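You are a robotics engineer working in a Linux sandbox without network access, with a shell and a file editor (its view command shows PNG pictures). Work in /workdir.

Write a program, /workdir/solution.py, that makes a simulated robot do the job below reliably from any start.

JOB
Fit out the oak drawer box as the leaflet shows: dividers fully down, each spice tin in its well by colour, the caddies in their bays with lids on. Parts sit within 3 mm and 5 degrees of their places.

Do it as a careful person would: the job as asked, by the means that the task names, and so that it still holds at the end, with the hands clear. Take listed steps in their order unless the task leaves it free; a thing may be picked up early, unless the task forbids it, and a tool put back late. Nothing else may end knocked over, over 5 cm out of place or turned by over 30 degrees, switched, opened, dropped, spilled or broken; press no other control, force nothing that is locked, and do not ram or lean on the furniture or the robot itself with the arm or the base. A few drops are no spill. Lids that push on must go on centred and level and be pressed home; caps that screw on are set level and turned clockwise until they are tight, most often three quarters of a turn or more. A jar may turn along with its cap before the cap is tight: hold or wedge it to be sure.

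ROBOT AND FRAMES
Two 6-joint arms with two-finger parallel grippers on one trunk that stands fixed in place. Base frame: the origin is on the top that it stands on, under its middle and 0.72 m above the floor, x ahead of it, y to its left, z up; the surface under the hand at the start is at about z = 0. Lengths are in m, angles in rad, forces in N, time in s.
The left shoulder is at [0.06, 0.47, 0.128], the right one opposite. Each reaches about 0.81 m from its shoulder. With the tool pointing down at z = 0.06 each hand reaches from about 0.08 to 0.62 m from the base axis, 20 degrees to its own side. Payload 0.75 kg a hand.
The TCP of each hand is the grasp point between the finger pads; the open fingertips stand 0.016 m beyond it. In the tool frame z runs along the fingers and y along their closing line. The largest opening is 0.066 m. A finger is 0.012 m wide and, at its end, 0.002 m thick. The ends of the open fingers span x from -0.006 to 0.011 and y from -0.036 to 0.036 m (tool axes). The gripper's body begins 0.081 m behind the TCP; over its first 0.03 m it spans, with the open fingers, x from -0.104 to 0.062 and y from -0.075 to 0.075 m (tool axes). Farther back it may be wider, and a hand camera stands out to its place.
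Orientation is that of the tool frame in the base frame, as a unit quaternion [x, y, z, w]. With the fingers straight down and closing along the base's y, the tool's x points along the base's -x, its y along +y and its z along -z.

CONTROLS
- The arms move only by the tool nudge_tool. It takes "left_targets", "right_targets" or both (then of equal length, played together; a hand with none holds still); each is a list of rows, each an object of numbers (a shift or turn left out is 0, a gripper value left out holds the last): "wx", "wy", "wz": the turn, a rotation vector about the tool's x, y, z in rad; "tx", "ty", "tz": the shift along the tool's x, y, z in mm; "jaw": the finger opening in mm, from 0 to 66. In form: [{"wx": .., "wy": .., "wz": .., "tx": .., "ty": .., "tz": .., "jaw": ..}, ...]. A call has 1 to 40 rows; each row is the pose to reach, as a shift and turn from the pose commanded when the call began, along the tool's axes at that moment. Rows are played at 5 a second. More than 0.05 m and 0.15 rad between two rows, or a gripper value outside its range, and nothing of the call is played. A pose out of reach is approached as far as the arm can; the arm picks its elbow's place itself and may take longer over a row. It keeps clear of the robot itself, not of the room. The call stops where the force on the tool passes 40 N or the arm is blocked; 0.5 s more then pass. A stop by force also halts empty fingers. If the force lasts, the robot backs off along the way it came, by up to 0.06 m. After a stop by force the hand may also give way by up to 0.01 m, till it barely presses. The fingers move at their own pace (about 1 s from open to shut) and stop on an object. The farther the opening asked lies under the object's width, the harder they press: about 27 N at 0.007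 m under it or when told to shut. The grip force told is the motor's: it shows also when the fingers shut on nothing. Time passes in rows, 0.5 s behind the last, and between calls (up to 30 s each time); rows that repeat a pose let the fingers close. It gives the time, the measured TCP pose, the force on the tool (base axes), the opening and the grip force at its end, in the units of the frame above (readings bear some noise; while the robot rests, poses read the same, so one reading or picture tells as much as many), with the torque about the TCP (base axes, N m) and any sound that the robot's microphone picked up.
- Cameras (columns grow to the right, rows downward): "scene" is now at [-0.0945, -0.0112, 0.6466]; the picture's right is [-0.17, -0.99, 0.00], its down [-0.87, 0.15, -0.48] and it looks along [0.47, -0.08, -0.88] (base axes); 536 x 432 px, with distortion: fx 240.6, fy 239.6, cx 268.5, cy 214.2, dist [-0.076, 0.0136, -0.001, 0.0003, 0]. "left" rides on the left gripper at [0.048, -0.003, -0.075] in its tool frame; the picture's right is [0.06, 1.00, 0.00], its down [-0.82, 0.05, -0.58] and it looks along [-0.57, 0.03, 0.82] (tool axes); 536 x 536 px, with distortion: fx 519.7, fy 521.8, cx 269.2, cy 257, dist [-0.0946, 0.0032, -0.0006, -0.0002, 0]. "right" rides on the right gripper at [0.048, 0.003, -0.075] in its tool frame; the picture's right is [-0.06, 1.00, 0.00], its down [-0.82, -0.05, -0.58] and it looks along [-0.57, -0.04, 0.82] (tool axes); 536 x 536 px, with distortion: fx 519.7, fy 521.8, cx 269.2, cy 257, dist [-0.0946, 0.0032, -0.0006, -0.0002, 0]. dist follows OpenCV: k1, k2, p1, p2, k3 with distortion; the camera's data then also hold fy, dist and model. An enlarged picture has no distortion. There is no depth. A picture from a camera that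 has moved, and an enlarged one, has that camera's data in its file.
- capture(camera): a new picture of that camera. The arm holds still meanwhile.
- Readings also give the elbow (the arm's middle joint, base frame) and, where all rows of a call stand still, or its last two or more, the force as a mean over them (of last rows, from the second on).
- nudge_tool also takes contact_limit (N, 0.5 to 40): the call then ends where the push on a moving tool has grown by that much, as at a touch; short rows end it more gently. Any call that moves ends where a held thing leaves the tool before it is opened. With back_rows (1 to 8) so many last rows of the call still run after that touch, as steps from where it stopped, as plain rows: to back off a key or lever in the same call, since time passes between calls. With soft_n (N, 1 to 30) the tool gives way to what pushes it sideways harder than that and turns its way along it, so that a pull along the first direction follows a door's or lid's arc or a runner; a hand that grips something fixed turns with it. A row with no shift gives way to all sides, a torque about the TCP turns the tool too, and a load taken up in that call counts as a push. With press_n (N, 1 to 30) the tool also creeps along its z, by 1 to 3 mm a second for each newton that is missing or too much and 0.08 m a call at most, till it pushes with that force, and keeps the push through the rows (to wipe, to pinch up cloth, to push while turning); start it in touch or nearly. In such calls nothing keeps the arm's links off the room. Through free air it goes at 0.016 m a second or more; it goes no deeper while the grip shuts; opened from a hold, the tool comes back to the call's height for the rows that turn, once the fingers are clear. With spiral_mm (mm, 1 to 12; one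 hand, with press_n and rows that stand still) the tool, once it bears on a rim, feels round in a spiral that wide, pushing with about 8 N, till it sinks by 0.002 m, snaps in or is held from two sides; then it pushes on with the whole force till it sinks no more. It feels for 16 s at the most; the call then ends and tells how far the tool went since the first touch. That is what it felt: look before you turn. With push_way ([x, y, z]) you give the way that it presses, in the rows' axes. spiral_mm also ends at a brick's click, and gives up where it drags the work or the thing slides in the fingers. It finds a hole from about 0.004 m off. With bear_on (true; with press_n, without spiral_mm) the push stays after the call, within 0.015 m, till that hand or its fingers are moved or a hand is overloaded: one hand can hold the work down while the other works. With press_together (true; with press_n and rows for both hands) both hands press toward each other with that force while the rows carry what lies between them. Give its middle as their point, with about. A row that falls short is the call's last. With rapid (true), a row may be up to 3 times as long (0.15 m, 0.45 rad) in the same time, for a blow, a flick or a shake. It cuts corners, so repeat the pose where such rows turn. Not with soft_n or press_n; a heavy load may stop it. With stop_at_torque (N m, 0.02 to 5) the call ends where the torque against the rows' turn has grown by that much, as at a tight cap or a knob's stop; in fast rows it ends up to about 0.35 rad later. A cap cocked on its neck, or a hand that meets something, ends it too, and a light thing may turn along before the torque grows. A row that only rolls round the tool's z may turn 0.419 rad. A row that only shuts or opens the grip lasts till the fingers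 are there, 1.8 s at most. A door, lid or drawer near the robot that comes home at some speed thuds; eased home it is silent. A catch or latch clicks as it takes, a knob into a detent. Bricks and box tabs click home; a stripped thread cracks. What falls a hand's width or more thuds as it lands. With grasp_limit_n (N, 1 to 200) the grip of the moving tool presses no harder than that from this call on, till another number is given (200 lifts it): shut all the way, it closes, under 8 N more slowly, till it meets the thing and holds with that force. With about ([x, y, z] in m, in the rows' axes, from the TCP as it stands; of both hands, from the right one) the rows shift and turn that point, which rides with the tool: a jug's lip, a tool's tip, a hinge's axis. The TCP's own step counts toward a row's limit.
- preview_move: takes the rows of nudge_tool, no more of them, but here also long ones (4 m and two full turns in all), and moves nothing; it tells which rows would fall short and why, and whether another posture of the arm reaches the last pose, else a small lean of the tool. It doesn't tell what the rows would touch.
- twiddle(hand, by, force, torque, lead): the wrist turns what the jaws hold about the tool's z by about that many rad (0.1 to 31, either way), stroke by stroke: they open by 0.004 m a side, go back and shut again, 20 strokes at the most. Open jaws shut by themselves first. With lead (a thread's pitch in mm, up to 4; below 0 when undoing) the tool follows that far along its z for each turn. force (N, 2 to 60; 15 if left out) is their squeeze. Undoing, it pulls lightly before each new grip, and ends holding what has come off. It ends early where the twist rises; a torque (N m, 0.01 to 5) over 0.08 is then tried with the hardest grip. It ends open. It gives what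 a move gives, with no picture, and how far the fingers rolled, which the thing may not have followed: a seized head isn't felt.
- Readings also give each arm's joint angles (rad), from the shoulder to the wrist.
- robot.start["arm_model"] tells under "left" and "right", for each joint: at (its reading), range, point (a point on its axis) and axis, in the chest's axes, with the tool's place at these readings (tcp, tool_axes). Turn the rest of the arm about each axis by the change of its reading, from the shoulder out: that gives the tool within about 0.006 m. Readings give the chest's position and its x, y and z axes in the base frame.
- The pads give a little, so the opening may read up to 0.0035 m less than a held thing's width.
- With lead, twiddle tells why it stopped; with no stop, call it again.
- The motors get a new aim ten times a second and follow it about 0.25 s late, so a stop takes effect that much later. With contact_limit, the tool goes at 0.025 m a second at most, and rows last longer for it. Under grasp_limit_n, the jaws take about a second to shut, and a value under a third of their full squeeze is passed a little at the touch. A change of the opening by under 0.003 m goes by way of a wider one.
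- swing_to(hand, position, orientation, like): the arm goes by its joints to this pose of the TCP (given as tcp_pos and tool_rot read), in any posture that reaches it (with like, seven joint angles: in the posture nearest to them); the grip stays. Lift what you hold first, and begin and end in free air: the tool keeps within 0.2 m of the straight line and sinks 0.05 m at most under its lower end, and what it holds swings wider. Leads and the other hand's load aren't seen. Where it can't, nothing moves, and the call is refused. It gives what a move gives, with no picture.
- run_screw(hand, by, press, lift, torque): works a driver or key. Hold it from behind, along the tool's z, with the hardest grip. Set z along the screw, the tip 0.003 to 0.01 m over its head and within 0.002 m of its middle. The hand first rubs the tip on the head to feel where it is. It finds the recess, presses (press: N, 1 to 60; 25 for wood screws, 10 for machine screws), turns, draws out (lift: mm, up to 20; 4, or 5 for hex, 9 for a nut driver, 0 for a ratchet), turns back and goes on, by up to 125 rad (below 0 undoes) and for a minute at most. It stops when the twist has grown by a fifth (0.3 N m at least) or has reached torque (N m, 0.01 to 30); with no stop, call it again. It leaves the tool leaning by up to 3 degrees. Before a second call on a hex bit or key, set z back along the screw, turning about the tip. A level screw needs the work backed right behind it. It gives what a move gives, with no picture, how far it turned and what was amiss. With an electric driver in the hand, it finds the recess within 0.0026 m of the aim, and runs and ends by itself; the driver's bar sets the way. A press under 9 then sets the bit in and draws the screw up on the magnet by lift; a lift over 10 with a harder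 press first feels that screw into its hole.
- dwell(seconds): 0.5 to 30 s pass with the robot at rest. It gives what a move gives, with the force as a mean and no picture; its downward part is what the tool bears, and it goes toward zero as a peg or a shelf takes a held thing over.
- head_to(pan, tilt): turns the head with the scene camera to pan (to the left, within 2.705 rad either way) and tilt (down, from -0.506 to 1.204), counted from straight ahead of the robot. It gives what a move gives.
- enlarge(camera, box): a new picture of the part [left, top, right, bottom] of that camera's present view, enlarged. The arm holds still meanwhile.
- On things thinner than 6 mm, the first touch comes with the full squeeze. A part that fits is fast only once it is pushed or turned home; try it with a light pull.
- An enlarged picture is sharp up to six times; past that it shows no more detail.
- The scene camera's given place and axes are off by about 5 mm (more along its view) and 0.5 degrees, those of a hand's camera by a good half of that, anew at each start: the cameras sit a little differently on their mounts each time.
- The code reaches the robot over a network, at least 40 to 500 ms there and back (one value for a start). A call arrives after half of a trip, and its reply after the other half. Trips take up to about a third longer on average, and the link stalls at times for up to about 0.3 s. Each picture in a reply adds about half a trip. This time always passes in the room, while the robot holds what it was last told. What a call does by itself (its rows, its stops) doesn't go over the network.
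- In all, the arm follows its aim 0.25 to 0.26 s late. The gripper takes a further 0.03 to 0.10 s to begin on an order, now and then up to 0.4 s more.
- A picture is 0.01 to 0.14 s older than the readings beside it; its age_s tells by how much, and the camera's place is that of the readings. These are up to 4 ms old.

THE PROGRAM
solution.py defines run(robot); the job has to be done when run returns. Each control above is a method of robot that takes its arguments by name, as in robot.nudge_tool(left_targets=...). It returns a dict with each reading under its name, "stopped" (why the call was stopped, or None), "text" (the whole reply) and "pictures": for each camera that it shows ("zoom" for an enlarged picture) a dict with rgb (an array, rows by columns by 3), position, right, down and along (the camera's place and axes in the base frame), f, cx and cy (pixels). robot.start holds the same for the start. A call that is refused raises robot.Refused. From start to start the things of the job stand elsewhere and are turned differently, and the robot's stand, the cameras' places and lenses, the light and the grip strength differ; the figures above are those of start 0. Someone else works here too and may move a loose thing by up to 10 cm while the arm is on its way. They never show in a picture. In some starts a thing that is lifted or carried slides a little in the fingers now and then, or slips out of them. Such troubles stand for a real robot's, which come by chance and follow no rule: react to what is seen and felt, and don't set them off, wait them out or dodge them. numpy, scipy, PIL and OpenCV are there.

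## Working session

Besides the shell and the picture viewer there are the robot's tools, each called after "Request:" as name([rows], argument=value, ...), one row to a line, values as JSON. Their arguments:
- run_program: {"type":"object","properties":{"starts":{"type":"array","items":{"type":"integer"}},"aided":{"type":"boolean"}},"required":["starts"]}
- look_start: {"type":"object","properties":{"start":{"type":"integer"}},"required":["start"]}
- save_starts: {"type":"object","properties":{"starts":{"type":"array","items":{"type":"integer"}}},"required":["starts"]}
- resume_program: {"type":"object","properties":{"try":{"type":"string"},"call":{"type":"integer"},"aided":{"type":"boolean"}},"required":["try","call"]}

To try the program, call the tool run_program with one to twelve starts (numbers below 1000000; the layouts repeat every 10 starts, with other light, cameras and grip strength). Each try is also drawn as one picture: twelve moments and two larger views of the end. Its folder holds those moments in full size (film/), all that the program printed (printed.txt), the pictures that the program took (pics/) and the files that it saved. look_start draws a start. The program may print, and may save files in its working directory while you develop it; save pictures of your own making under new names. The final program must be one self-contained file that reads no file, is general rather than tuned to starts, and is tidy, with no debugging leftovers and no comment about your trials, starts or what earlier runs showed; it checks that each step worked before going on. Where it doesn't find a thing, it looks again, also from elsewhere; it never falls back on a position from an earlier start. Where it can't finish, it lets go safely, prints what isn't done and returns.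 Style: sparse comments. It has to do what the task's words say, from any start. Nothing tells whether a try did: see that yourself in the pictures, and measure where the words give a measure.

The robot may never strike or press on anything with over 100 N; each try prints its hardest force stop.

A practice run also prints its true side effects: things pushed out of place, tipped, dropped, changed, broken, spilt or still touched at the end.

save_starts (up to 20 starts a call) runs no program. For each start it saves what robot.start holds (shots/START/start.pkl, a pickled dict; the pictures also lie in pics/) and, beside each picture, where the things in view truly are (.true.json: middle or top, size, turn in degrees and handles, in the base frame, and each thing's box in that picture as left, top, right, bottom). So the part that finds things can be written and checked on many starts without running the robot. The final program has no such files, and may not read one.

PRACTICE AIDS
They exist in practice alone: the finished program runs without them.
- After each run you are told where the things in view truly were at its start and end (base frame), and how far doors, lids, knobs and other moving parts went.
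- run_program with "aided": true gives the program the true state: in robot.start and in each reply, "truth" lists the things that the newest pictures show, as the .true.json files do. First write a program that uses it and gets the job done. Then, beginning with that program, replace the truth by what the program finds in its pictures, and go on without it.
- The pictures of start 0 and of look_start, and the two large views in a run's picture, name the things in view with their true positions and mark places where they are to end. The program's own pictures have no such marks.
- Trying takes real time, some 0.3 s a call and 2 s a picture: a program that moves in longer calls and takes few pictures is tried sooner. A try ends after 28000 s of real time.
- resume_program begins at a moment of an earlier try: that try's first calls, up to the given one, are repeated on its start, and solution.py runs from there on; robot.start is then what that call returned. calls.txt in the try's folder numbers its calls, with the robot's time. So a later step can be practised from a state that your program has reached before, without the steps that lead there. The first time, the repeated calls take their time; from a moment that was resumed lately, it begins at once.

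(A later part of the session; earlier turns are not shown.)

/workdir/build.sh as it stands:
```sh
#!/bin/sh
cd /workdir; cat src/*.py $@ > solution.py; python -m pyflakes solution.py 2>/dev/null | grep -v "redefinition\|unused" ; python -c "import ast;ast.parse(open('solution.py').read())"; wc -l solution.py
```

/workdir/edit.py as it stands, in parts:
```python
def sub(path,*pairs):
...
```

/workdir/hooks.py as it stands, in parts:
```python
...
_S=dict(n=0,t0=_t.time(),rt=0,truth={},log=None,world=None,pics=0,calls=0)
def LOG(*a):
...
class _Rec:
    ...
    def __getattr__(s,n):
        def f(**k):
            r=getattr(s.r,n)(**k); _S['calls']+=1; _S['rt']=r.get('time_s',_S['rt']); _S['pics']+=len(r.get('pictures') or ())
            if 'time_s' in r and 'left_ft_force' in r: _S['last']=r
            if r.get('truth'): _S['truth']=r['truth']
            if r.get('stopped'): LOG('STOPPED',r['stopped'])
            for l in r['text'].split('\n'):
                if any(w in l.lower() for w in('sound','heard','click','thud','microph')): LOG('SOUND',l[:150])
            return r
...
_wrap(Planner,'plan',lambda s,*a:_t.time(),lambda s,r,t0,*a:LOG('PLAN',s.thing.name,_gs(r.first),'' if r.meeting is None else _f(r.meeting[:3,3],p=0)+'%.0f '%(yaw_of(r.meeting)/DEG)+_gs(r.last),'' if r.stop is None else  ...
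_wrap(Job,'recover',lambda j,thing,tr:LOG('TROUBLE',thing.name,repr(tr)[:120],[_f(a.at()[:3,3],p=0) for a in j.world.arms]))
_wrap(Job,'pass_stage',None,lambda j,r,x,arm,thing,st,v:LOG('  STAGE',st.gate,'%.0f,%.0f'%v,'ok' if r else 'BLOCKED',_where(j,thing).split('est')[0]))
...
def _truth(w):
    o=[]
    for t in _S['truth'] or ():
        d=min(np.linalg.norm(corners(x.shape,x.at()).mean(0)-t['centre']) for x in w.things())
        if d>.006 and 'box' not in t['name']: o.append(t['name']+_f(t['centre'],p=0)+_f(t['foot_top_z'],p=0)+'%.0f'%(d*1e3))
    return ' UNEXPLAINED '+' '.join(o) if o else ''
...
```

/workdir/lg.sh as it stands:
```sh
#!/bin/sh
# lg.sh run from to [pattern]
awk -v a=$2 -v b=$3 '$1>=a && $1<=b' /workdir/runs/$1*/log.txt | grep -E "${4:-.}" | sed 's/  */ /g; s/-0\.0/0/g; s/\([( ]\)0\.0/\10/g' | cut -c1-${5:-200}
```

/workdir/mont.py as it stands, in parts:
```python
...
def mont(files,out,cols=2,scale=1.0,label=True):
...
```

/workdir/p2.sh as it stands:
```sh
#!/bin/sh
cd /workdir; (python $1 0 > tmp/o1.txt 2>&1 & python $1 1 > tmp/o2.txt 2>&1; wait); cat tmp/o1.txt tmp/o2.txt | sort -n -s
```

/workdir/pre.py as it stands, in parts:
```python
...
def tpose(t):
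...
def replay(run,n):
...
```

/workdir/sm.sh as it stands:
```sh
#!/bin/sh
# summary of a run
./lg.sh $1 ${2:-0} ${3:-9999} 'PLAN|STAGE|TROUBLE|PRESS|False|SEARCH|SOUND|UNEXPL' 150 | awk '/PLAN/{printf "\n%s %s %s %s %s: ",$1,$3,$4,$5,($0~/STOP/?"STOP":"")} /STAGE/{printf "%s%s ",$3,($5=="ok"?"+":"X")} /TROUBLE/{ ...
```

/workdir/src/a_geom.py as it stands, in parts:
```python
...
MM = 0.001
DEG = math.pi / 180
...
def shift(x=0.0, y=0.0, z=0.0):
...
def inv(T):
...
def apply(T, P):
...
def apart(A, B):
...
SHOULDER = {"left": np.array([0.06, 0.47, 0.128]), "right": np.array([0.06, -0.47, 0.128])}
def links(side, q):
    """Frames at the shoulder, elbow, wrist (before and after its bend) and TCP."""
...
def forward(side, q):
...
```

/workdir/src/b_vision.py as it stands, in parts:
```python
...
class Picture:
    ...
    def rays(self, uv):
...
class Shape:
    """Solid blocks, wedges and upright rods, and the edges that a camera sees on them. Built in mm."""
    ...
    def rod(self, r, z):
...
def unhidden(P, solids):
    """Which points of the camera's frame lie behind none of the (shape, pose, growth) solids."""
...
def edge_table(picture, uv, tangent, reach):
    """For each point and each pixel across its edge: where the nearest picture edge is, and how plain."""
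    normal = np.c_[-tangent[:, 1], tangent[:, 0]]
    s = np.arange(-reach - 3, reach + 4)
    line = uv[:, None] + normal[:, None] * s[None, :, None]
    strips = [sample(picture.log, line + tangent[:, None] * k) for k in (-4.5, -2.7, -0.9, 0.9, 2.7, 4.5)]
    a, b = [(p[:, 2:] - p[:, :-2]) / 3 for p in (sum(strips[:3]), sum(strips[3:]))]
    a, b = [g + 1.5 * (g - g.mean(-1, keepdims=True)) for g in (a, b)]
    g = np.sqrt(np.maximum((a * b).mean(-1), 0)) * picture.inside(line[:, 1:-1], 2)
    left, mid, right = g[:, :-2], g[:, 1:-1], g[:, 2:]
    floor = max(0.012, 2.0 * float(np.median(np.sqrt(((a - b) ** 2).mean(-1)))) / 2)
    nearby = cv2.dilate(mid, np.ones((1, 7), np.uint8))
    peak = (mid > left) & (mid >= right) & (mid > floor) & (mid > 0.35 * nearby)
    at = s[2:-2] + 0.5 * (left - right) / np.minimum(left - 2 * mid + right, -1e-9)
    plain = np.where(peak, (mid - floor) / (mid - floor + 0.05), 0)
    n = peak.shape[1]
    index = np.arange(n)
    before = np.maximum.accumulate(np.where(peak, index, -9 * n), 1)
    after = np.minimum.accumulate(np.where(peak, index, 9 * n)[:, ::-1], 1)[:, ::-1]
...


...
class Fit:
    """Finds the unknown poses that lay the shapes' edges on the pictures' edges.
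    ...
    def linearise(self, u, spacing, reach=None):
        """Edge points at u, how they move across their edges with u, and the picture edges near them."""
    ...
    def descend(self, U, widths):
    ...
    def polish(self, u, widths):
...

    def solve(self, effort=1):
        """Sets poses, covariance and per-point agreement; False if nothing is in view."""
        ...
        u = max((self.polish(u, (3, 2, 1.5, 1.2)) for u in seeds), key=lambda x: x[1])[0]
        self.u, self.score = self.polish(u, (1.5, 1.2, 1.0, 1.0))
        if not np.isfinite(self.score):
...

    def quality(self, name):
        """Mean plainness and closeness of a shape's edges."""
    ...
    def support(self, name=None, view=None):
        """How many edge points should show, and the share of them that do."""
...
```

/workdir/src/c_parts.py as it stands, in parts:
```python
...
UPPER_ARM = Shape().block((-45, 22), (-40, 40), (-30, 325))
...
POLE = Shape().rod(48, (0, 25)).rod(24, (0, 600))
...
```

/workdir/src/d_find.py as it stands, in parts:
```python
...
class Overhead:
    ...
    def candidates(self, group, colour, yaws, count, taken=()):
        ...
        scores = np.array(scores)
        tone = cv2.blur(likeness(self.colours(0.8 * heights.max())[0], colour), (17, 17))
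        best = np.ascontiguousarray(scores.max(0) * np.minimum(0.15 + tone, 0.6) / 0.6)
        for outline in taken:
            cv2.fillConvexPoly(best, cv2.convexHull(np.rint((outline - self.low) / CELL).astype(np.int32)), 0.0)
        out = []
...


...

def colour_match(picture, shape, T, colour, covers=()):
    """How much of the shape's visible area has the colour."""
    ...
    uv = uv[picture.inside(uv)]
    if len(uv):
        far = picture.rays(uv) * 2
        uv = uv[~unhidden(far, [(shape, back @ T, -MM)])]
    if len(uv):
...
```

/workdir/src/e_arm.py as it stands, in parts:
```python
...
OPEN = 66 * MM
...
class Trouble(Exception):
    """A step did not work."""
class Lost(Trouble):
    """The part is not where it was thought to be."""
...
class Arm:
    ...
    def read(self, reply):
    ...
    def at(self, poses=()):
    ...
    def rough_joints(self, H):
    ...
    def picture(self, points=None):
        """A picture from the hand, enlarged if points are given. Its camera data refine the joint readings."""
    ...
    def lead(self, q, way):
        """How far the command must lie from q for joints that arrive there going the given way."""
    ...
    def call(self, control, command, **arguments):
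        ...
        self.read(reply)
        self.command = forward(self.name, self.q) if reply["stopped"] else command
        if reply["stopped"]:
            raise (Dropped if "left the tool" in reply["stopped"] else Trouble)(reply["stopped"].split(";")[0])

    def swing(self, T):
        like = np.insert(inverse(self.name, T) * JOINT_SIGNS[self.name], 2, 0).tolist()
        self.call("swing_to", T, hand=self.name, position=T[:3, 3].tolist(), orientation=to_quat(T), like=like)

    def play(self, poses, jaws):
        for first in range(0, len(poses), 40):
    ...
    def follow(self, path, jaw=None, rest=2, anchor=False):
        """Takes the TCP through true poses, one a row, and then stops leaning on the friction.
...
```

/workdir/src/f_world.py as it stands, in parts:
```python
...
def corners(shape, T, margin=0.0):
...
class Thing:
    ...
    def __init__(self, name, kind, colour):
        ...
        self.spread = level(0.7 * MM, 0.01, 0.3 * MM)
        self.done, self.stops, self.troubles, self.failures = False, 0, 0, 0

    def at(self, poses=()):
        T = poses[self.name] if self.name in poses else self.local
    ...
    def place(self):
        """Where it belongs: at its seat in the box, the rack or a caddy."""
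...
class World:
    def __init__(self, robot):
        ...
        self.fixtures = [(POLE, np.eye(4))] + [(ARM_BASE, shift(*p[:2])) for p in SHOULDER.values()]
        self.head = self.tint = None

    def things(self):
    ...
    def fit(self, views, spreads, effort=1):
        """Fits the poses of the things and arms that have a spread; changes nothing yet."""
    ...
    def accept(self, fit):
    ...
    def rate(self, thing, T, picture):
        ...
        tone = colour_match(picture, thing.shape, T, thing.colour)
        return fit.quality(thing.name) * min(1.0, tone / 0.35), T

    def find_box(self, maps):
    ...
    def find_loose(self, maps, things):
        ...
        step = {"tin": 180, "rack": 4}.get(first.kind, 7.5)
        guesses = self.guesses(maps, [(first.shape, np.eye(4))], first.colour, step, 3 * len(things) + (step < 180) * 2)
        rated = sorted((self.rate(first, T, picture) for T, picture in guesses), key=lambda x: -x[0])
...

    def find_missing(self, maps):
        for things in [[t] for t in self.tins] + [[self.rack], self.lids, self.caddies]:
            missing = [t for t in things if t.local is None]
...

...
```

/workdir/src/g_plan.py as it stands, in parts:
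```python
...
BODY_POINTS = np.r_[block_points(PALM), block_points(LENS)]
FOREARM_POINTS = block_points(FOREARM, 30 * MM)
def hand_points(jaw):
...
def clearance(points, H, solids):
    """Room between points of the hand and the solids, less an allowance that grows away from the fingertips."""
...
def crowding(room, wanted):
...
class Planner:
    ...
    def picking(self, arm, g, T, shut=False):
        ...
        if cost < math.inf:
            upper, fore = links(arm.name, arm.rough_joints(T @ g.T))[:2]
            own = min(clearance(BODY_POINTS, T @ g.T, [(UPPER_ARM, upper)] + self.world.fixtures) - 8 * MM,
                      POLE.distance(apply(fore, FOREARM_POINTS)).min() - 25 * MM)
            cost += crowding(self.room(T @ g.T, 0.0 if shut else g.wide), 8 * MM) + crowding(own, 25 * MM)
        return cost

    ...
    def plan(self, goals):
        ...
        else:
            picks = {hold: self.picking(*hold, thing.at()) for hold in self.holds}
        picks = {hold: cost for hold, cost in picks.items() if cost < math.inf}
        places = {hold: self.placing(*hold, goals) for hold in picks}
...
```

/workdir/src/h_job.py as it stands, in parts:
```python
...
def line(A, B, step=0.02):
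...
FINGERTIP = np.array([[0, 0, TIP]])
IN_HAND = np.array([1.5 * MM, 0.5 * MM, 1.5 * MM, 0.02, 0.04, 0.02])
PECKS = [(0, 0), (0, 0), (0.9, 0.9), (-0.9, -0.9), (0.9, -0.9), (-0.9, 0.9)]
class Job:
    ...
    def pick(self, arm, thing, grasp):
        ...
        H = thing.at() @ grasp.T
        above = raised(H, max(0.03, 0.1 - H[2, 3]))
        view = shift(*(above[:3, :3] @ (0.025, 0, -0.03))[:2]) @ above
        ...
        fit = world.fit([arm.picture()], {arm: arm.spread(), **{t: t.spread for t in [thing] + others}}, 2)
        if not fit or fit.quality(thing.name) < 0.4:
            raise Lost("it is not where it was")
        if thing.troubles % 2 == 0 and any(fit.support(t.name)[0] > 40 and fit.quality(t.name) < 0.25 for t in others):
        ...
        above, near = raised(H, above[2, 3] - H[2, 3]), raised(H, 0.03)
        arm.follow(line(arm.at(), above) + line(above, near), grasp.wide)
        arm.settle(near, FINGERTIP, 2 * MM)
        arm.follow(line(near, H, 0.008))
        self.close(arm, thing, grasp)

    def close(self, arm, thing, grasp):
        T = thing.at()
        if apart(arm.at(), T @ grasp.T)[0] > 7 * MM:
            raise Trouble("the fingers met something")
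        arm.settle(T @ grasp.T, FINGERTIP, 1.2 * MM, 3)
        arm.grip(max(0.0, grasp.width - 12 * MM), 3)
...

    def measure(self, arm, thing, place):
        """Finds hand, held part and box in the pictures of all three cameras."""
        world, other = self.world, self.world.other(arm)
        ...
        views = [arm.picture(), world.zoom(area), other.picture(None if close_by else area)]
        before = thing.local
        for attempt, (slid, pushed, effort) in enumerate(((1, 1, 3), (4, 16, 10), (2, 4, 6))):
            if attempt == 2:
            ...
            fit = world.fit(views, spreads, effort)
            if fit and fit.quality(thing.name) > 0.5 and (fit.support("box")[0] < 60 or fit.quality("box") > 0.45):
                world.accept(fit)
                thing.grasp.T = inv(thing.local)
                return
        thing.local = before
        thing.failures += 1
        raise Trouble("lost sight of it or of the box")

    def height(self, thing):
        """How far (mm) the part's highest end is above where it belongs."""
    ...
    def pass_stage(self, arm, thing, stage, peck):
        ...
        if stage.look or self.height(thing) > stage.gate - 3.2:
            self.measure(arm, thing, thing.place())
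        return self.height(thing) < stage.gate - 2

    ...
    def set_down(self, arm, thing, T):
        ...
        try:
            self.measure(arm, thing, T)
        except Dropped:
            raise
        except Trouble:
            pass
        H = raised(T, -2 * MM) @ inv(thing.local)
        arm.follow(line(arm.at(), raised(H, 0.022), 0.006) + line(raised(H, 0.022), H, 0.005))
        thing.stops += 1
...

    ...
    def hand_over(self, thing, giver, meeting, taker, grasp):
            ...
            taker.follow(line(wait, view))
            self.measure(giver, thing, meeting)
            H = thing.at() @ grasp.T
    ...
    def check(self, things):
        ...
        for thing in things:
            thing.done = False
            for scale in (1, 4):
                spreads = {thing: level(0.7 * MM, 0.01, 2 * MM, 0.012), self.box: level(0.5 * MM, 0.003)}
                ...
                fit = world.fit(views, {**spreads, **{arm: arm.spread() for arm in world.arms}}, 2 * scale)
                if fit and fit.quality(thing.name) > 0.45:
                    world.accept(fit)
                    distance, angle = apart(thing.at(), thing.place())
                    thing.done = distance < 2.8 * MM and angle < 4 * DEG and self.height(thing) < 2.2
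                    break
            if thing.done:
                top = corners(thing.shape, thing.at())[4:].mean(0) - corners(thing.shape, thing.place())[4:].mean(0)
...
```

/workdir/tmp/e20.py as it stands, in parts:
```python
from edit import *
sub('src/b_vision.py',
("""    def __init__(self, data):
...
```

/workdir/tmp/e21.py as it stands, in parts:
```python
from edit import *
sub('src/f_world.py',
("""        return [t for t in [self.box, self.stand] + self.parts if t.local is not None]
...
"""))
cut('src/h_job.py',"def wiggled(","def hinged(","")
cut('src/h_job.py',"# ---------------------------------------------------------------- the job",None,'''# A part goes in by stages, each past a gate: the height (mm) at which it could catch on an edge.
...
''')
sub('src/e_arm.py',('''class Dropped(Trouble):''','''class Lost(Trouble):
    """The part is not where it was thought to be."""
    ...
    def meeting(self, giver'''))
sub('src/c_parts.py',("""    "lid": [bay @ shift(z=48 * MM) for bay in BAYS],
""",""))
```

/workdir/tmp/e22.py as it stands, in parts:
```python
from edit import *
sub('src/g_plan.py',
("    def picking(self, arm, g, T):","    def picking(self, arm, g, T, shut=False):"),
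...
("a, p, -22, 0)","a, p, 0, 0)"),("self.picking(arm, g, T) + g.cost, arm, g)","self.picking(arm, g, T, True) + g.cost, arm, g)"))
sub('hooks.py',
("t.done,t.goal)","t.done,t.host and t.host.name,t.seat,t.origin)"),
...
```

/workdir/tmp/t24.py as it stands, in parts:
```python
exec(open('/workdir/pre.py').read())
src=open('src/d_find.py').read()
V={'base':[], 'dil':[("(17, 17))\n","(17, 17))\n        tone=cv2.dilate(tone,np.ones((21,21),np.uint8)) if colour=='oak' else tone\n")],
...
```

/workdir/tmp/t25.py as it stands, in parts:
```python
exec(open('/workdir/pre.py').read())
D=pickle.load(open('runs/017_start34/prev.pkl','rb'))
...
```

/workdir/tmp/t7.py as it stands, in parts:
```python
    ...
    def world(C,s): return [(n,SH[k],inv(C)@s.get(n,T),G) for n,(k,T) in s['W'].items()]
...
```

```bash
cd /workdir && cat > tmp/e23.py <<'EOF'
from edit import *
sub('src/b_vision.py',("    plain = np.where(peak, (mid - floor) / (mid - floor + 0.05), 0)\n","    plain = peak * (mid - floor) / (np.abs(mid - floor) + 0.05)\n"))
sub('src/d_find.py',("(17, 17))\n","(17, 17))\n        if colour == \"oak\":\n            tone = cv2.dilate(tone, np.ones((21, 21), np.uint8))  # the hollow parts are dark inside\n"),
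("def colour_match(picture, shape, T, colour, covers=()):","def colour_match(picture, shape, T, colour):"),
("""    if len(uv):
        uv = uv[unhidden(picture.rays(uv) * (back @ T)[2, 3], [(s, back @ C, 0) for s, C in covers])]
""",""))
sub('src/c_parts.py',("POLE = ","KEEP_OUT = Shape().rod(113, (0, 86))  # the arm does not go this near its own base\nPOLE = "))
sub('src/e_arm.py',
("""        self.command = forward(self.name, self.q) if reply["stopped"] else command
        if reply["stopped"]:
            raise (Dropped if "left the tool" in reply["stopped"] else Trouble)(reply["stopped"].split(";")[0])
""","""        self.command = forward(self.name, self.q) if reply["stopped"] else command
        if reply["stopped"]:
            raise (Dropped if "left the tool" in reply["stopped"] else Trouble)(reply["stopped"].split(";")[0])
        reached = forward(self.name, self.q + self.lead(self.q, np.zeros(6)))
        if "out of reach" in reply["text"] and apart(reached, command)[0] > 3 * MM:
            self.command = reached
            if apart(reached, command)[0] > 12 * MM:
                raise Trouble(f"the {self.name} arm fell short")
"""))
sub('src/f_world.py',
("[[self.rack], self.lids, self.caddies]","[[self.rack], self.caddies, self.lids]"),
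("3 * len(things) + (step < 180) * 2)","4 * len(things) + (step < 180) * 6)"),
("""        return fit.quality(thing.name) * min(1.0, tone / 0.35), T
""","""        doubts = sum(kind == thing.kind and apart(T, B)[0] < 5 * MM for kind, B in self.refuted)
        return fit.quality(thing.name) * min(1.0, tone / 0.35) * 0.9 ** doubts, T
"""),
("        self.head = self.tint = None\n","        self.head = self.head_fix = self.tint = None\n        self.refuted = []\n"),
("False, 0, 0, 0\n","False, 0, 0, 0\n        self.missed = []\n"))
sub('src/g_plan.py',
("""            upper, fore = links(arm.name, arm.rough_joints(T @ g.T))[:2]
            own = min(clearance(BODY_POINTS, T @ g.T, [(UPPER_ARM, upper)] + self.world.fixtures) - 8 * MM,
                      POLE.distance(apply(fore, FOREARM_POINTS)).min() - 25 * MM)
""","""            upper, fore, _, _, H = links(arm.name, arm.rough_joints(T @ g.T))
            own = min(clearance(BODY_POINTS, H, [(UPPER_ARM, upper)] + self.world.fixtures) - 8 * MM,
                      POLE.distance(apply(fore, FOREARM_POINTS)).min() - 25 * MM)
            base = KEEP_OUT.distance(apply(shift(*-SHOULDER[arm.name][:2]) @ H, hand_points(OPEN))).min()
            cost += 4 * crowding(base + 6 * MM, 22 * MM)
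"""),
("""            picks = {hold: self.picking(*hold, thing.at()) for hold in self.holds}
""","""            T = thing.at()
            picks = {(arm, g): self.picking(arm, g, T) + 1.5 * sum(np.less(apart(T @ g.T, H), (0.012, 0.2)).all()
                                                                   for H in thing.missed) for arm, g in self.holds}
"""))
sub('src/h_job.py',
("max(0.03, 0.1 - H[2, 3])","max(0.03, 0.112 - H[2, 3])"),
("""        if not fit or fit.quality(thing.name) < 0.4:
            raise Lost(""","""        if not fit or fit.quality(thing.name) < (0.33 if thing.troubles else 0.42):
            world.refuted.append((thing.kind, thing.at()))
            raise Lost("""),
("""        arm.follow(line(arm.at(), above) + line(above, near), grasp.wide)
""","""        thing.missed.append(H)
        arm.follow(line(arm.at(), above) + line(above, near), grasp.wide)
"""),
("""        self.close(arm, thing, grasp)

    def close""","""        self.close(arm, thing, grasp)
        thing.missed.clear()

    def close"""),
('''"""Finds hand, held part and box in the pictures of all three cameras."""''','''"""Finds hand, held part and box in the pictures of all three cameras; False if it cannot."""'''),
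("        before = thing.local\n        for attempt","        before, best, bar = thing.local, None, 0.33\n        for attempt"),
("""            if fit and fit.quality(thing.name) > 0.5 and (fit.support("box")[0] < 60 or fit.quality("box") > 0.45):
                world.accept(fit)
                thing.grasp.T = inv(thing.local)
                return
        thing.local = before
        thing.failures += 1
        raise Trouble("lost sight of it or of the box")
""","""            if fit and fit.quality(thing.name) > bar and (fit.support("box")[0] < 60 or fit.quality("box") > 0.45):
                best, bar = fit, fit.quality(thing.name) + 0.05
                if bar > 0.55:
                    break
        thing.local = before
        if best:
            world.accept(best)
            thing.grasp.T = inv(thing.local)
        return best is not None

    def sight(self, arm, thing, place):
        if not self.measure(arm, thing, place):
            thing.failures += 1
            raise Trouble("lost sight of it or of the box")
"""),
("""        self.measure(arm, thing, thing.place())
        if not Planner""","""        self.sight(arm, thing, thing.place())
        if not Planner"""),
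("""        try:
            self.measure(arm, thing, T)
        except Dropped:
            raise
        except Trouble:
            pass
""","        self.measure(arm, thing, T)\n"),
("self.measure(giver, thing, meeting)","self.sight(giver, thing, meeting)"),
("""            thing.done = False
            for scale in (1, 4):""","""            thing.done, best, bar = False, None, 0.3
            for scale in (1, 4):"""),
("""                if fit and fit.quality(thing.name) > 0.45:
                    world.accept(fit)
                    distance, angle = apart(thing.at(), thing.place())
                    thing.done = distance < 2.8 * MM and angle < 4 * DEG and self.height(thing) < 2.2
                    break
""","""                if fit and fit.quality(thing.name) > bar:
                    best, bar = fit, fit.quality(thing.name) + 0.05
                    if bar > 0.55:
                        break
            if best:
                world.accept(best)
                distance, angle = apart(thing.at(), thing.place())
                thing.done = distance < 2.8 * MM and angle < 4 * DEG and self.height(thing) < 2.2
"""))
sub('hooks.py',("            if 'time_s' in r and","            if _t.time()-_S['t0']>1900 or _S.get('tr',0)>9: raise RuntimeError('dev cap')\n            if 'out of reach' in r['text']: LOG('SHORT',[l for l in r['text'].split('\\n') if 'out of reach' in l][0][-110:])\n            if 'time_s' in r and"),
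("lambda j,thing,tr:LOG('TROUBLE'","lambda j,thing,tr:_S.update(tr=_S.get('tr',0)+1) or LOG('TROUBLE'"),
("if d>.006 and","if d>.016 and"))
sub('sm.sh',("SOUND|UNEXPL' 150","SOUND|UNEXPL|SHORT' 150"),('/PRESS/{','/SHORT/{printf "[SHORT] "} /PRESS/{'))
EOF
python tmp/e23.py && ./build.sh hooks.py && ./lg.sh 016_start34 168 200 'PLAN|move|MEAS|STAGE' 130; ./sm.sh 016_start30 400 9999 | grep -v rack; ./lg.sh 016_start30 0 9999 'STOPPED' 90
```

```text
2038 solution.py
 168 PLAN cross divider 2 L(0,46,15|30) cost 2.1 0.4s real 254 robot 313
 172 l move 3 err (-0.6 -0.4 0.9)(-0.1 0 -0.1) q (-1 -2 1 -1 1 0) F (2 -1 0) w30.0
 173 l move 4 err (-0.8 0.8 -1.2)(0.1 0.2 -0.2) q (0 1 4 1 -1 3) F (-3 2 -1) w30.0
 179 MEAS off(2.2 1.8 71.0)(2.2 -0.1 0.5) est-true(0.6 4.5 0)
 180 l move 2 err (-0.3 0.2 0.7)(0 0.1 -0.2) q (1 -1 -1 -3 4 3) F (-3 4 -3) w7.3
 181 l move 11 err (0.6 -0.8 1.8)(-0.3 -0.1 0) q (1 -2 -1 -2 -3 2) F (2 -3 2) w7.3
 184 MEAS off(-0.1 -4.5 50.1)(-1.9 0.2 -0.2) est-true(0.4 2.7 0.1)
 184 STAGE 54 0,0 BLOCKED off(-0.1 -4.5 50.1)(-1.9 0.2 -0.2) 
 185 l move 4 err (-0.7 0.4 0.5)(0 0 0) q (-1 -4 5 1 -1 -1) F (-1 1 -1) w7.3
 186 l move 11 err (3.2 1.9 5.2)(-0.2 -0.7 -0.4) q (5 -10 2 4 2 13) F (2 1 5) w7.3
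 187 l move 1 err (3.2 1.8 6.8)(-0.3 -0.6 -0.3) q (5 -11 -0 3 4 9) F (-2 6 3) w7.3
 190 MEAS off(2.6 -0.4 49.6)(1.9 -0.6 -1.0) est-true(-0.1 0.4 -0.4)
 190 STAGE 54 0,0 BLOCKED off(2.6 -0.4 49.6)(1.9 -0.6 -1.0) 
 191 l move 4 err (-0.6 0.3 -1.4)(0.1 0 -0.2) q (-1 -0 4 -0 -2 3) F (-1 2 -1) w7.3
 192 l move 11 err (0.3 0.2 0.6)(-0.1 -0.1 -0.4) q (1 -2 2 -4 -1 11) F (2 -3 1) w7.3
 195 MEAS off(0.6 -0.7 47.3)(0 0.1 0) est-true(0.1 0.8 0.3)
 195 STAGE 54 1,1 ok off(0.6 -0.7 47.3)(0 0.1 0) 
 196 l move 4 err (0.2 -0.3 -0.2)(0 -0.3 -0.1) q (-1 0 1 4 -4 1) F (-1 3 -3) w7.3
 197 l move 4 err (0.3 -0.1 -0.2)(-0.1 -0.2 -0.3) q (1 0 1 -2 -3 8) F (1 -4 -2) w7.3
 197 STAGE 19.5 0,0 ok off(0.1 -0.2 13.9)(-0.1 -0.2 -0.3) 
 198 l move 4 err (0.2 -1.2 2.0)(-0.4 -0.2 -0.1) q (-0 -2 -2 -2 -2 4) F (0 1 -0) w7.3
40+ search:q0.42 [405 lost sight of it or of the b] UNEXPL 
1525 STOPPED stopped in row 6 (right hand): the force on the tool passed its limit at 45 N
```

```bash
cd /workdir; ./lg.sh 016_start34 169 184 'fit' 230; n=$(./lg.sh 016_start34 179 179 fit | awk '{printf "%03d",$3}'); python - <<EOF
from PIL import Image
Image.open('/workdir/runs/016_start34/f$n.jpg').save('/workdir/tmp/a.png')
EOF
```

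```text
 171 fit 36 left(-1.3 -0.8 -1.3)(0 0.1 0) cross(0.4 -0.3 0.1)(0 0 0)[181:94 q71] caddy(0.2 0.8 0.1)(0 0 0)[24:100 q69] caddy(0 0 0)(0 0 0.1)[16:94 q67] caddy(0 0 0)(0 0 0)[0:0 q0] 0.1s
 179 fit 37 left(1.0 0.3 -0.3)(0.4 0.1 0.1) right(0.1 -0.1 0.3)(0 0 0) cross(0.5 -0.5 0.8)(0.4 0.5 0.1)[188:87 114:86 96:95 q65] box(0 0)(0)[25:72 393:95 528:93 q68] 0.4s
 184 fit 38 left(0 -0.2 0.4)(0.1 0.1 -0.1) right(0.1 -0.1 0.1)(0 0 0) cross(3.3 0.3 -0.8)(-0.1 2.7 0.1)[190:86 109:88 100:90 q62] box(0 0)(0)[37:97 386:96 519:93 q68] 0.6s
```

View /workdir/tmp/a.png

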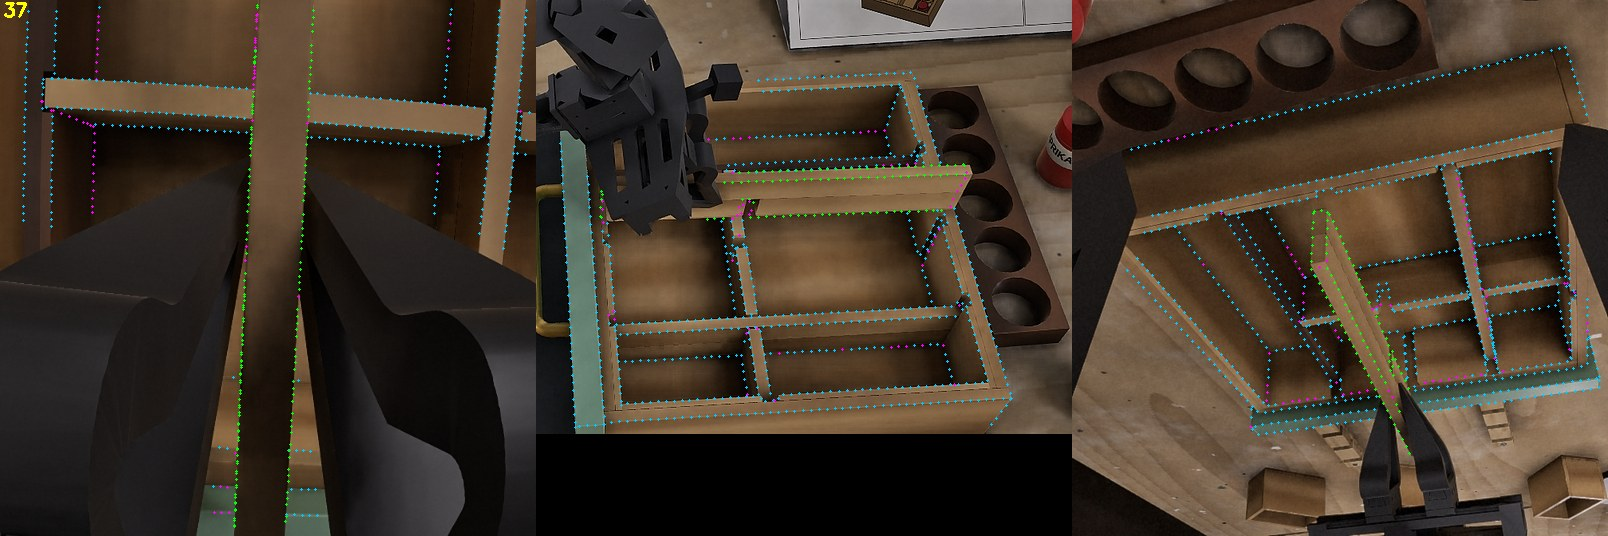

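```bash
cd /workdir && python - <<'EOF'
from edit import *
sub('src/b_vision.py',
("""    def solve(self, effort=1):""",'''    def shake(self, u):
        """Looks for a better minimum along the directions that few edges pin down."""
        if not self.linearise(u, 8, 16):
            return u
        self.descend(u[None], (1.2,))
        w, V = np.linalg.eigh(self.curvature[0])
        steps = [k * V[:, i] / math.sqrt(w[i]) for i in range(self.size) for k in (-2.5, -1.2, 1.2, 2.5) if w[i] < 6]
        steps += list(2 * (self.rng.normal(size=(40, self.size)) / np.sqrt(w)) @ V.T)
        U, score = self.descend(u + np.array([0 * u] + steps), (2.5, 2, 1.5, 1.2, 1.2))
        return U[score.argmax()]

    def solve(self, effort=1):'''),
("        self.u, self.score = self.polish(u,","        self.u, self.score = self.polish(self.shake(u) if effort > 1 else u,"))
sub('src/h_job.py',("IN_HAND = np.array([1.5 * MM","IN_HAND = np.array([2 * MM"))
EOF
cat > tmp/t26.py <<'EOF'
exec(open('/workdir/pre.py').read())
run=['016_start34','016_start30'][int(sys.argv[1])]; sh=Fit.shake; E={0:[],1:[]}; T={0:0,1:0}
for f in sorted(glob.glob(f'runs/{run}/f???.pkl'))[:135]:
    n=int(f[-7:-4]); st,v,sp,ef,tr=pickle.load(open(f,'rb'))
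    if len(v)<3 or ef not in(2,3): continue
    o=[]
    for k in(0,1):
        Fit.shake=sh if k else (lambda s,u:u)
        w,v,sp,ef=replay(run,n); th=[x for x in sp if x in w.parts][0]; t0=time.time(); fit=w.fit(v,sp,ef); T[k]+=time.time()-t0; w.accept(fit)
        c=corners(th.shape,th.at()).mean(0); B=[t for t in tr if 'box' in t['name']][0]; t=min(tr,key=lambda t:np.linalg.norm(np.array(t['centre'])-c)+('box' in t['name']))
        e=(apply(inv(w.box.at()),c)-apply(inv(tpose(B)),t['centre']))*1e3; E[k].append(e); o.append((e,fit.score))
    if np.abs(o[0][0]-o[1][0]).max()>.5: print(run[-2:],n,th.name,o[0][0],'%.1f'%o[0][1],o[1][0],'%.1f'%o[1][1])
print(run[-2:],len(E[0]),[(np.mean(E[k],0),np.std(E[k],0)) for k in E],T)
EOF
./p2.sh tmp/t26.py
```

```text
30 121 cross divider 1 [-0.12 -0.09  0.09] 467.9 [-0.12 -1.17  0.11] 465.8
30 21 [(array([0.25, 0.64, 0.16]), array([0.32, 0.65, 0.4 ])), (array([0.26, 0.59, 0.16]), array([0.32, 0.74, 0.41]))] {0: 32.282723903656006, 1: 41.07888674736023}
34 37 cross divider 2 [0.59 4.48 0.04] 709.3 [0.33 1.24 0.33] 710.0
34 38 cross divider 2 [0.35 2.93 0.18] 687.2 [0.28 0.65 0.28] 689.7
34 41 cross divider 2 [ 0.58  1.74 -0.26] 647.2 [ 0.59  1.   -0.25] 650.1
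34 38 [(array([-0.26,  0.93,  0.21]), array([0.53, 0.87, 0.5 ])), (array([-0.27,  0.77,  0.22]), array([0.52, 0.53, 0.5 ]))] {0: 48.97017168998718, 1: 54.4335675239563}
```

```bash
cd /workdir && ./build.sh hooks.py
```

```text
2049 solution.py
```

Request:
run_program(starts=[44,41,43,48], aided=true)

```text
start 44: the program ran to its end; ended at 1173 s after 545 calls; force stops 0; side effects: none; picture: runs/019_start44/film.png
truly, at the start (base frame, m): oak drawer box middle [0.314, -0.133, 0.039], turned -1.0 degrees; dark grooved divider middle [0.355, 0.095, 0.026], turned -90.0 degrees; twin slot divider middle [0.355, 0.135, 0.026], turned 0.0 degrees; cross divider middle [0.355, 0.215, 0.026], turned -90.0 degrees; cross divider middle [0.355, 0.175, 0.026], turned -90.0 degrees; dark spice rack middle [0.355, -0.335, 0.011], turned -90.0 degrees; red paprika tin middle [0.394, -0.416, 0.03], turned -173.0 degrees; yellow turmeric tin middle [0.117, -0.355, 0.03], turned -90.0 degrees; green oregano tin middle [0.228, -0.444, 0.03], turned 81.0 degrees; white salt tin middle [0.302, -0.556, 0.03], turned 68.0 degrees; black pepper tin middle [0.187, -0.376, 0.03], turned -43.0 degrees; oak caddy middle [0.56, 0.291, 0.027], turned -136.0 degrees; caddy lid middle [0.448, -0.486, 0.013], turned -86.0 degrees; oak caddy middle [0.406, 0.321, 0.027], turned 55.0 degrees; caddy lid middle [0.438, -0.621, 0.013], turned -91.0 degrees; oak caddy middle [0.203, 0.381, 0.027], turned 146.0 degrees
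truly, at the end (base frame, m): oak drawer box middle [0.314, -0.133, 0.039], turned -1.0 degrees; dark grooved divider middle [0.38, -0.16, 0.03], turned -1.0 degrees; twin slot divider middle [0.28, -0.135, 0.03], turned -1.0 degrees; cross divider middle [0.313, -0.159, 0.03], turned -1.0 degrees; cross divider middle [0.247, -0.157, 0.03], turned -1.0 degrees; dark spice rack middle [0.414, -0.16, 0.021], turned 179.0 degrees; red paprika tin middle [0.413, -0.252, 0.04], turned 110.0 degrees; yellow turmeric tin middle [0.413, -0.205, 0.04], turned 73.0 degrees; green oregano tin middle [0.415, -0.161, 0.04], turned -116.0 degrees; white salt tin middle [0.416, -0.113, 0.04], turned 126.0 degrees; black pepper tin middle [0.417, -0.069, 0.04], turned -165.0 degrees; oak caddy middle [0.217, -0.085, 0.037], turned 179.0 degrees; caddy lid middle [0.281, -0.085, 0.071], turned -2.0 degrees; oak caddy middle [0.281, -0.085, 0.037], turned 178.0 degrees; caddy lid middle [0.35, -0.085, 0.071], turned 178.0 degrees; oak caddy middle [0.35, -0.085, 0.037], turned 179.0 degrees
The drawer box is fitted out.
real 1061 robot 1164 pics 214 calls 545

start 41: the program ran to its end; ended at 1051 s after 544 calls; force stops 0; side effects: none; picture: runs/019_start41/film.png
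truly, at the start (base frame, m): oak drawer box middle [0.271, -0.119, 0.039], turned -96.0 degrees; dark grooved divider middle [0.355, 0.095, 0.026], turned -90.0 degrees; twin slot divider middle [0.355, 0.135, 0.026], turned 0.0 degrees; cross divider middle [0.355, 0.215, 0.026], turned -90.0 degrees; cross divider middle [0.355, 0.175, 0.026], turned -90.0 degrees; dark spice rack middle [0.306, -0.348, 0.011], turned -89.0 degrees; red paprika tin middle [0.486, -0.405, 0.03], turned -108.0 degrees; yellow turmeric tin middle [0.238, -0.501, 0.03], turned 2.0 degrees; green oregano tin middle [0.412, -0.439, 0.03], turned -97.0 degrees; white salt tin middle [0.335, -0.496, 0.03], turned -2.0 degrees; black pepper tin middle [0.274, -0.438, 0.03], turned -89.0 degrees; oak caddy middle [0.375, 0.451, 0.027], turned -73.0 degrees; caddy lid middle [0.441, -0.51, 0.013], turned -92.0 degrees; oak caddy middle [0.445, 0.344, 0.027], turned 125.0 degrees; caddy lid middle [0.381, -0.612, 0.013], turned -108.0 degrees; oak caddy middle [0.258, 0.414, 0.027], turned 14.0 degrees
truly, at the end (base frame, m): oak drawer box middle [0.271, -0.119, 0.039], turned -96.0 degrees; dark grooved divider middle [0.239, -0.182, 0.03], turned -96.0 degrees; twin slot divider middle [0.273, -0.086, 0.03], turned -96.0 degrees; cross divider middle [0.246, -0.116, 0.03], turned -96.0 degrees; cross divider middle [0.253, -0.051, 0.03], turned -96.0 degrees; dark spice rack middle [0.236, -0.215, 0.021], turned -97.0 degrees; red paprika tin middle [0.144, -0.204, 0.04], turned -85.0 degrees; yellow turmeric tin middle [0.191, -0.21, 0.04], turned 145.0 degrees; green oregano tin middle [0.236, -0.215, 0.04], turned 32.0 degrees; white salt tin middle [0.282, -0.221, 0.04],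 turned 141.0 degrees; black pepper tin middle [0.328, -0.226, 0.04], turned -65.0 degrees; oak caddy middle [0.323, -0.091, 0.037], turned -97.0 degrees; caddy lid middle [0.323, -0.091, 0.071], turned -97.0 degrees; oak caddy middle [0.329, -0.026, 0.037], turned 83.0 degrees; caddy lid middle [0.329, -0.026, 0.071], turned -97.0 degrees; oak caddy middle [0.315, -0.157, 0.037], turned 84.0 degrees
The drawer box is fitted out.
real 955 robot 1042 pics 214 calls 544

start 43: the program ran to its end; ended at 1101 s after 513 calls; force stops 0; side effects: none; picture: runs/019_start43/film.png
truly, at the start (base frame, m): oak drawer box middle [0.342, -0.032, 0.039], turned -92.0 degrees; dark grooved divider middle [0.355, 0.195, 0.026], turned -90.0 degrees; twin slot divider middle [0.355, 0.235, 0.026], turned 0.0 degrees; cross divider middle [0.355, 0.315, 0.026], turned -90.0 degrees; cross divider middle [0.355, 0.275, 0.026], turned -90.0 degrees; dark spice rack middle [0.342, -0.234, 0.011], turned -90.0 degrees; red paprika tin middle [0.477, -0.386, 0.03], turned -110.0 degrees; yellow turmeric tin middle [0.228, -0.407, 0.03], turned 118.0 degrees; green oregano tin middle [0.407, -0.343, 0.03], turned 69.0 degrees; white salt tin middle [0.385, -0.441, 0.03], turned 127.0 degrees; black pepper tin middle [0.309, -0.345, 0.03], turned -121.0 degrees; oak caddy middle [0.349, 0.391, 0.027], turned 137.0 degrees; caddy lid middle [0.466, -0.478, 0.013], turned 168.0 degrees; oak caddy middle [0.235, 0.513, 0.027], turned 178.0 degrees; caddy lid middle [0.484, -0.584, 0.013], turned 87.0 degrees; oak caddy middle [0.393, 0.53, 0.027], turned -166.0 degrees
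truly, at the end (base frame, m): oak drawer box middle [0.342, -0.032, 0.039], turned -92.0 degrees; dark grooved divider middle [0.315, -0.098, 0.03], turned -92.0 degrees; twin slot divider middle [0.342, 0.001, 0.03], turned -92.0 degrees; cross divider middle [0.317, -0.031, 0.03], turned -92.0 degrees; cross divider middle [0.319, 0.034, 0.03], turned -92.0 degrees; dark spice rack middle [0.315, -0.13, 0.021], turned -92.0 degrees; red paprika tin middle [0.223, -0.127, 0.04], turned -96.0 degrees; yellow turmeric tin middle [0.27, -0.128, 0.04], turned -125.0 degrees; green oregano tin middle [0.314, -0.131, 0.04], turned -172.0 degrees; white salt tin middle [0.361, -0.132, 0.04], turned -100.0 degrees; black pepper tin middle [0.407, -0.133, 0.04], turned 178.0 degrees; oak caddy middle [0.392, -0.001, 0.037], turned 88.0 degrees; caddy lid middle [0.39, -0.067, 0.071], turned -91.0 degrees; oak caddy middle [0.39, -0.067, 0.037], turned -91.0 degrees; caddy lid middle [0.392, 0.0, 0.071], turned -92.0 degrees; oak caddy middle [0.394, 0.066, 0.037], turned 88.0 degrees
caddy 1: something near it has moved
The drawer box is fitted out.
real 957 robot 1088 pics 214 calls 513

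start 48: the program ran to its end; ended at 1080 s after 599 calls; force stops 0; side effects: none; picture: runs/019_start48/film.png
truly, at the start (base frame, m): oak drawer box middle [0.35, -0.123, 0.039], turned 174.0 degrees; dark grooved divider middle [0.355, 0.095, 0.026], turned -90.0 degrees; twin slot divider middle [0.355, 0.135, 0.026], turned 0.0 degrees; cross divider middle [0.355, 0.215, 0.026], turned -90.0 degrees; cross divider middle [0.355, 0.175, 0.026], turned -90.0 degrees; dark spice rack middle [0.347, -0.35, 0.011], turned -88.0 degrees; red paprika tin middle [0.443, -0.422, 0.03], turned -104.0 degrees; yellow turmeric tin middle [0.162, -0.36, 0.03], turned -43.0 degrees; green oregano tin middle [0.368, -0.456, 0.03], turned -85.0 degrees; white salt tin middle [0.327, -0.565, 0.03], turned 139.0 degrees; black pepper tin middle [0.249, -0.481, 0.03], turned 9.0 degrees; oak caddy middle [0.085, 0.297, 0.027], turned 6.0 degrees; caddy lid middle [0.424, -0.549, 0.013], turned 158.0 degrees; oak caddy middle [0.597, 0.25, 0.027], turned 44.0 degrees; caddy lid middle [0.452, -0.672, 0.013], turned 155.0 degrees; oak caddy middle [0.455, 0.315, 0.027], turned 5.0 degrees
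truly, at the end (base frame, m): oak drawer box middle [0.349, -0.122, 0.039], turned 174.0 degrees; dark grooved divider middle [0.285, -0.091, 0.03], turned 174.0 degrees; twin slot divider middle [0.383, -0.124, 0.03], turned 174.0 degrees; cross divider middle [0.417, -0.105, 0.03], turned 174.0 degrees; cross divider middle [0.351, -0.098, 0.03], turned 174.0 degrees; dark spice rack middle [0.253, -0.087, 0.021], turned 174.0 degrees; red paprika tin middle [0.263, 0.005, 0.04], turned 11.0 degrees; yellow turmeric tin middle [0.258, -0.041, 0.04], turned -45.0 degrees; green oregano tin middle [0.253, -0.087, 0.04], turned -45.0 degrees; white salt tin middle [0.248, -0.134, 0.04], turned -152.0 degrees; black pepper tin middle [0.243, -0.179, 0.04], turned 63.0 degrees; oak caddy middle [0.443, -0.181, 0.037], turned 175.0 degrees; caddy lid middle [0.312, -0.168, 0.071], turned 175.0 degrees; oak caddy middle [0.312, -0.167, 0.037], turned -5.0 degrees; caddy lid middle [0.443, -0.181, 0.071], turned 175.0 degrees; oak caddy middle [0.378, -0.173, 0.037], turned 175.0 degrees
rack: stopped in row 11 (right hand): the held thing left the tool
caddy 3: stopped in row 9 (left hand): the held thing left the tool
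The drawer box is fitted out.
real 974 robot 1073 pics 231 calls 599
```

```bash
cd /workdir; for s in 44 41 43 48; do echo == $s; ./sm.sh 019_start$s; done; ./lg.sh 019_start48 0 999 'TROUBLE|REFRESH' 190; python - <<'EOF'
from PIL import Image; import numpy as np
from mont import mont
ims=[np.array(Image.open(f'runs/007_start{s}/pics/008_zoom.png').convert('RGB').resize((402,324))) for s in range(20,30)]
mont(ims,'tmp/a.png',4)
EOF
```

```text
== 44
198 rack R(0,0,6|-0) cost : 54+ 40+ search:q0.46 0+ 
== 41
200 rack R(0,0,6|-0) cost : 54+ 40+ search:q0.43 0+ 
== 43
333 caddy 1 L(0,-42,43|-0) : [336 something near it has moved'] 
== 48
184 rack R(0,0,6|-0) cost : [191 stopped in row 11 (right han] 
455 caddy 3 L(0,0,43|-0) STOP: [462 stopped in row 9 (left hand)] 
 191 TROUBLE rack Dropped('stopped in row 11 (right hand): the held thing left the tool') ['(241 471 270)', '(355 -341 115)']
 198 REFRESH (354.9 -343.7 -0.6)(0 0 92.7) missing [] 
 462 TROUBLE caddy 3 Dropped('stopped in row 9 (left hand): the held thing left the tool') ['(85 297 142)', '(240 -470 269)']
 469 REFRESH (87.4 304.5 -0.4)(0 0 8.4) missing [] 
```

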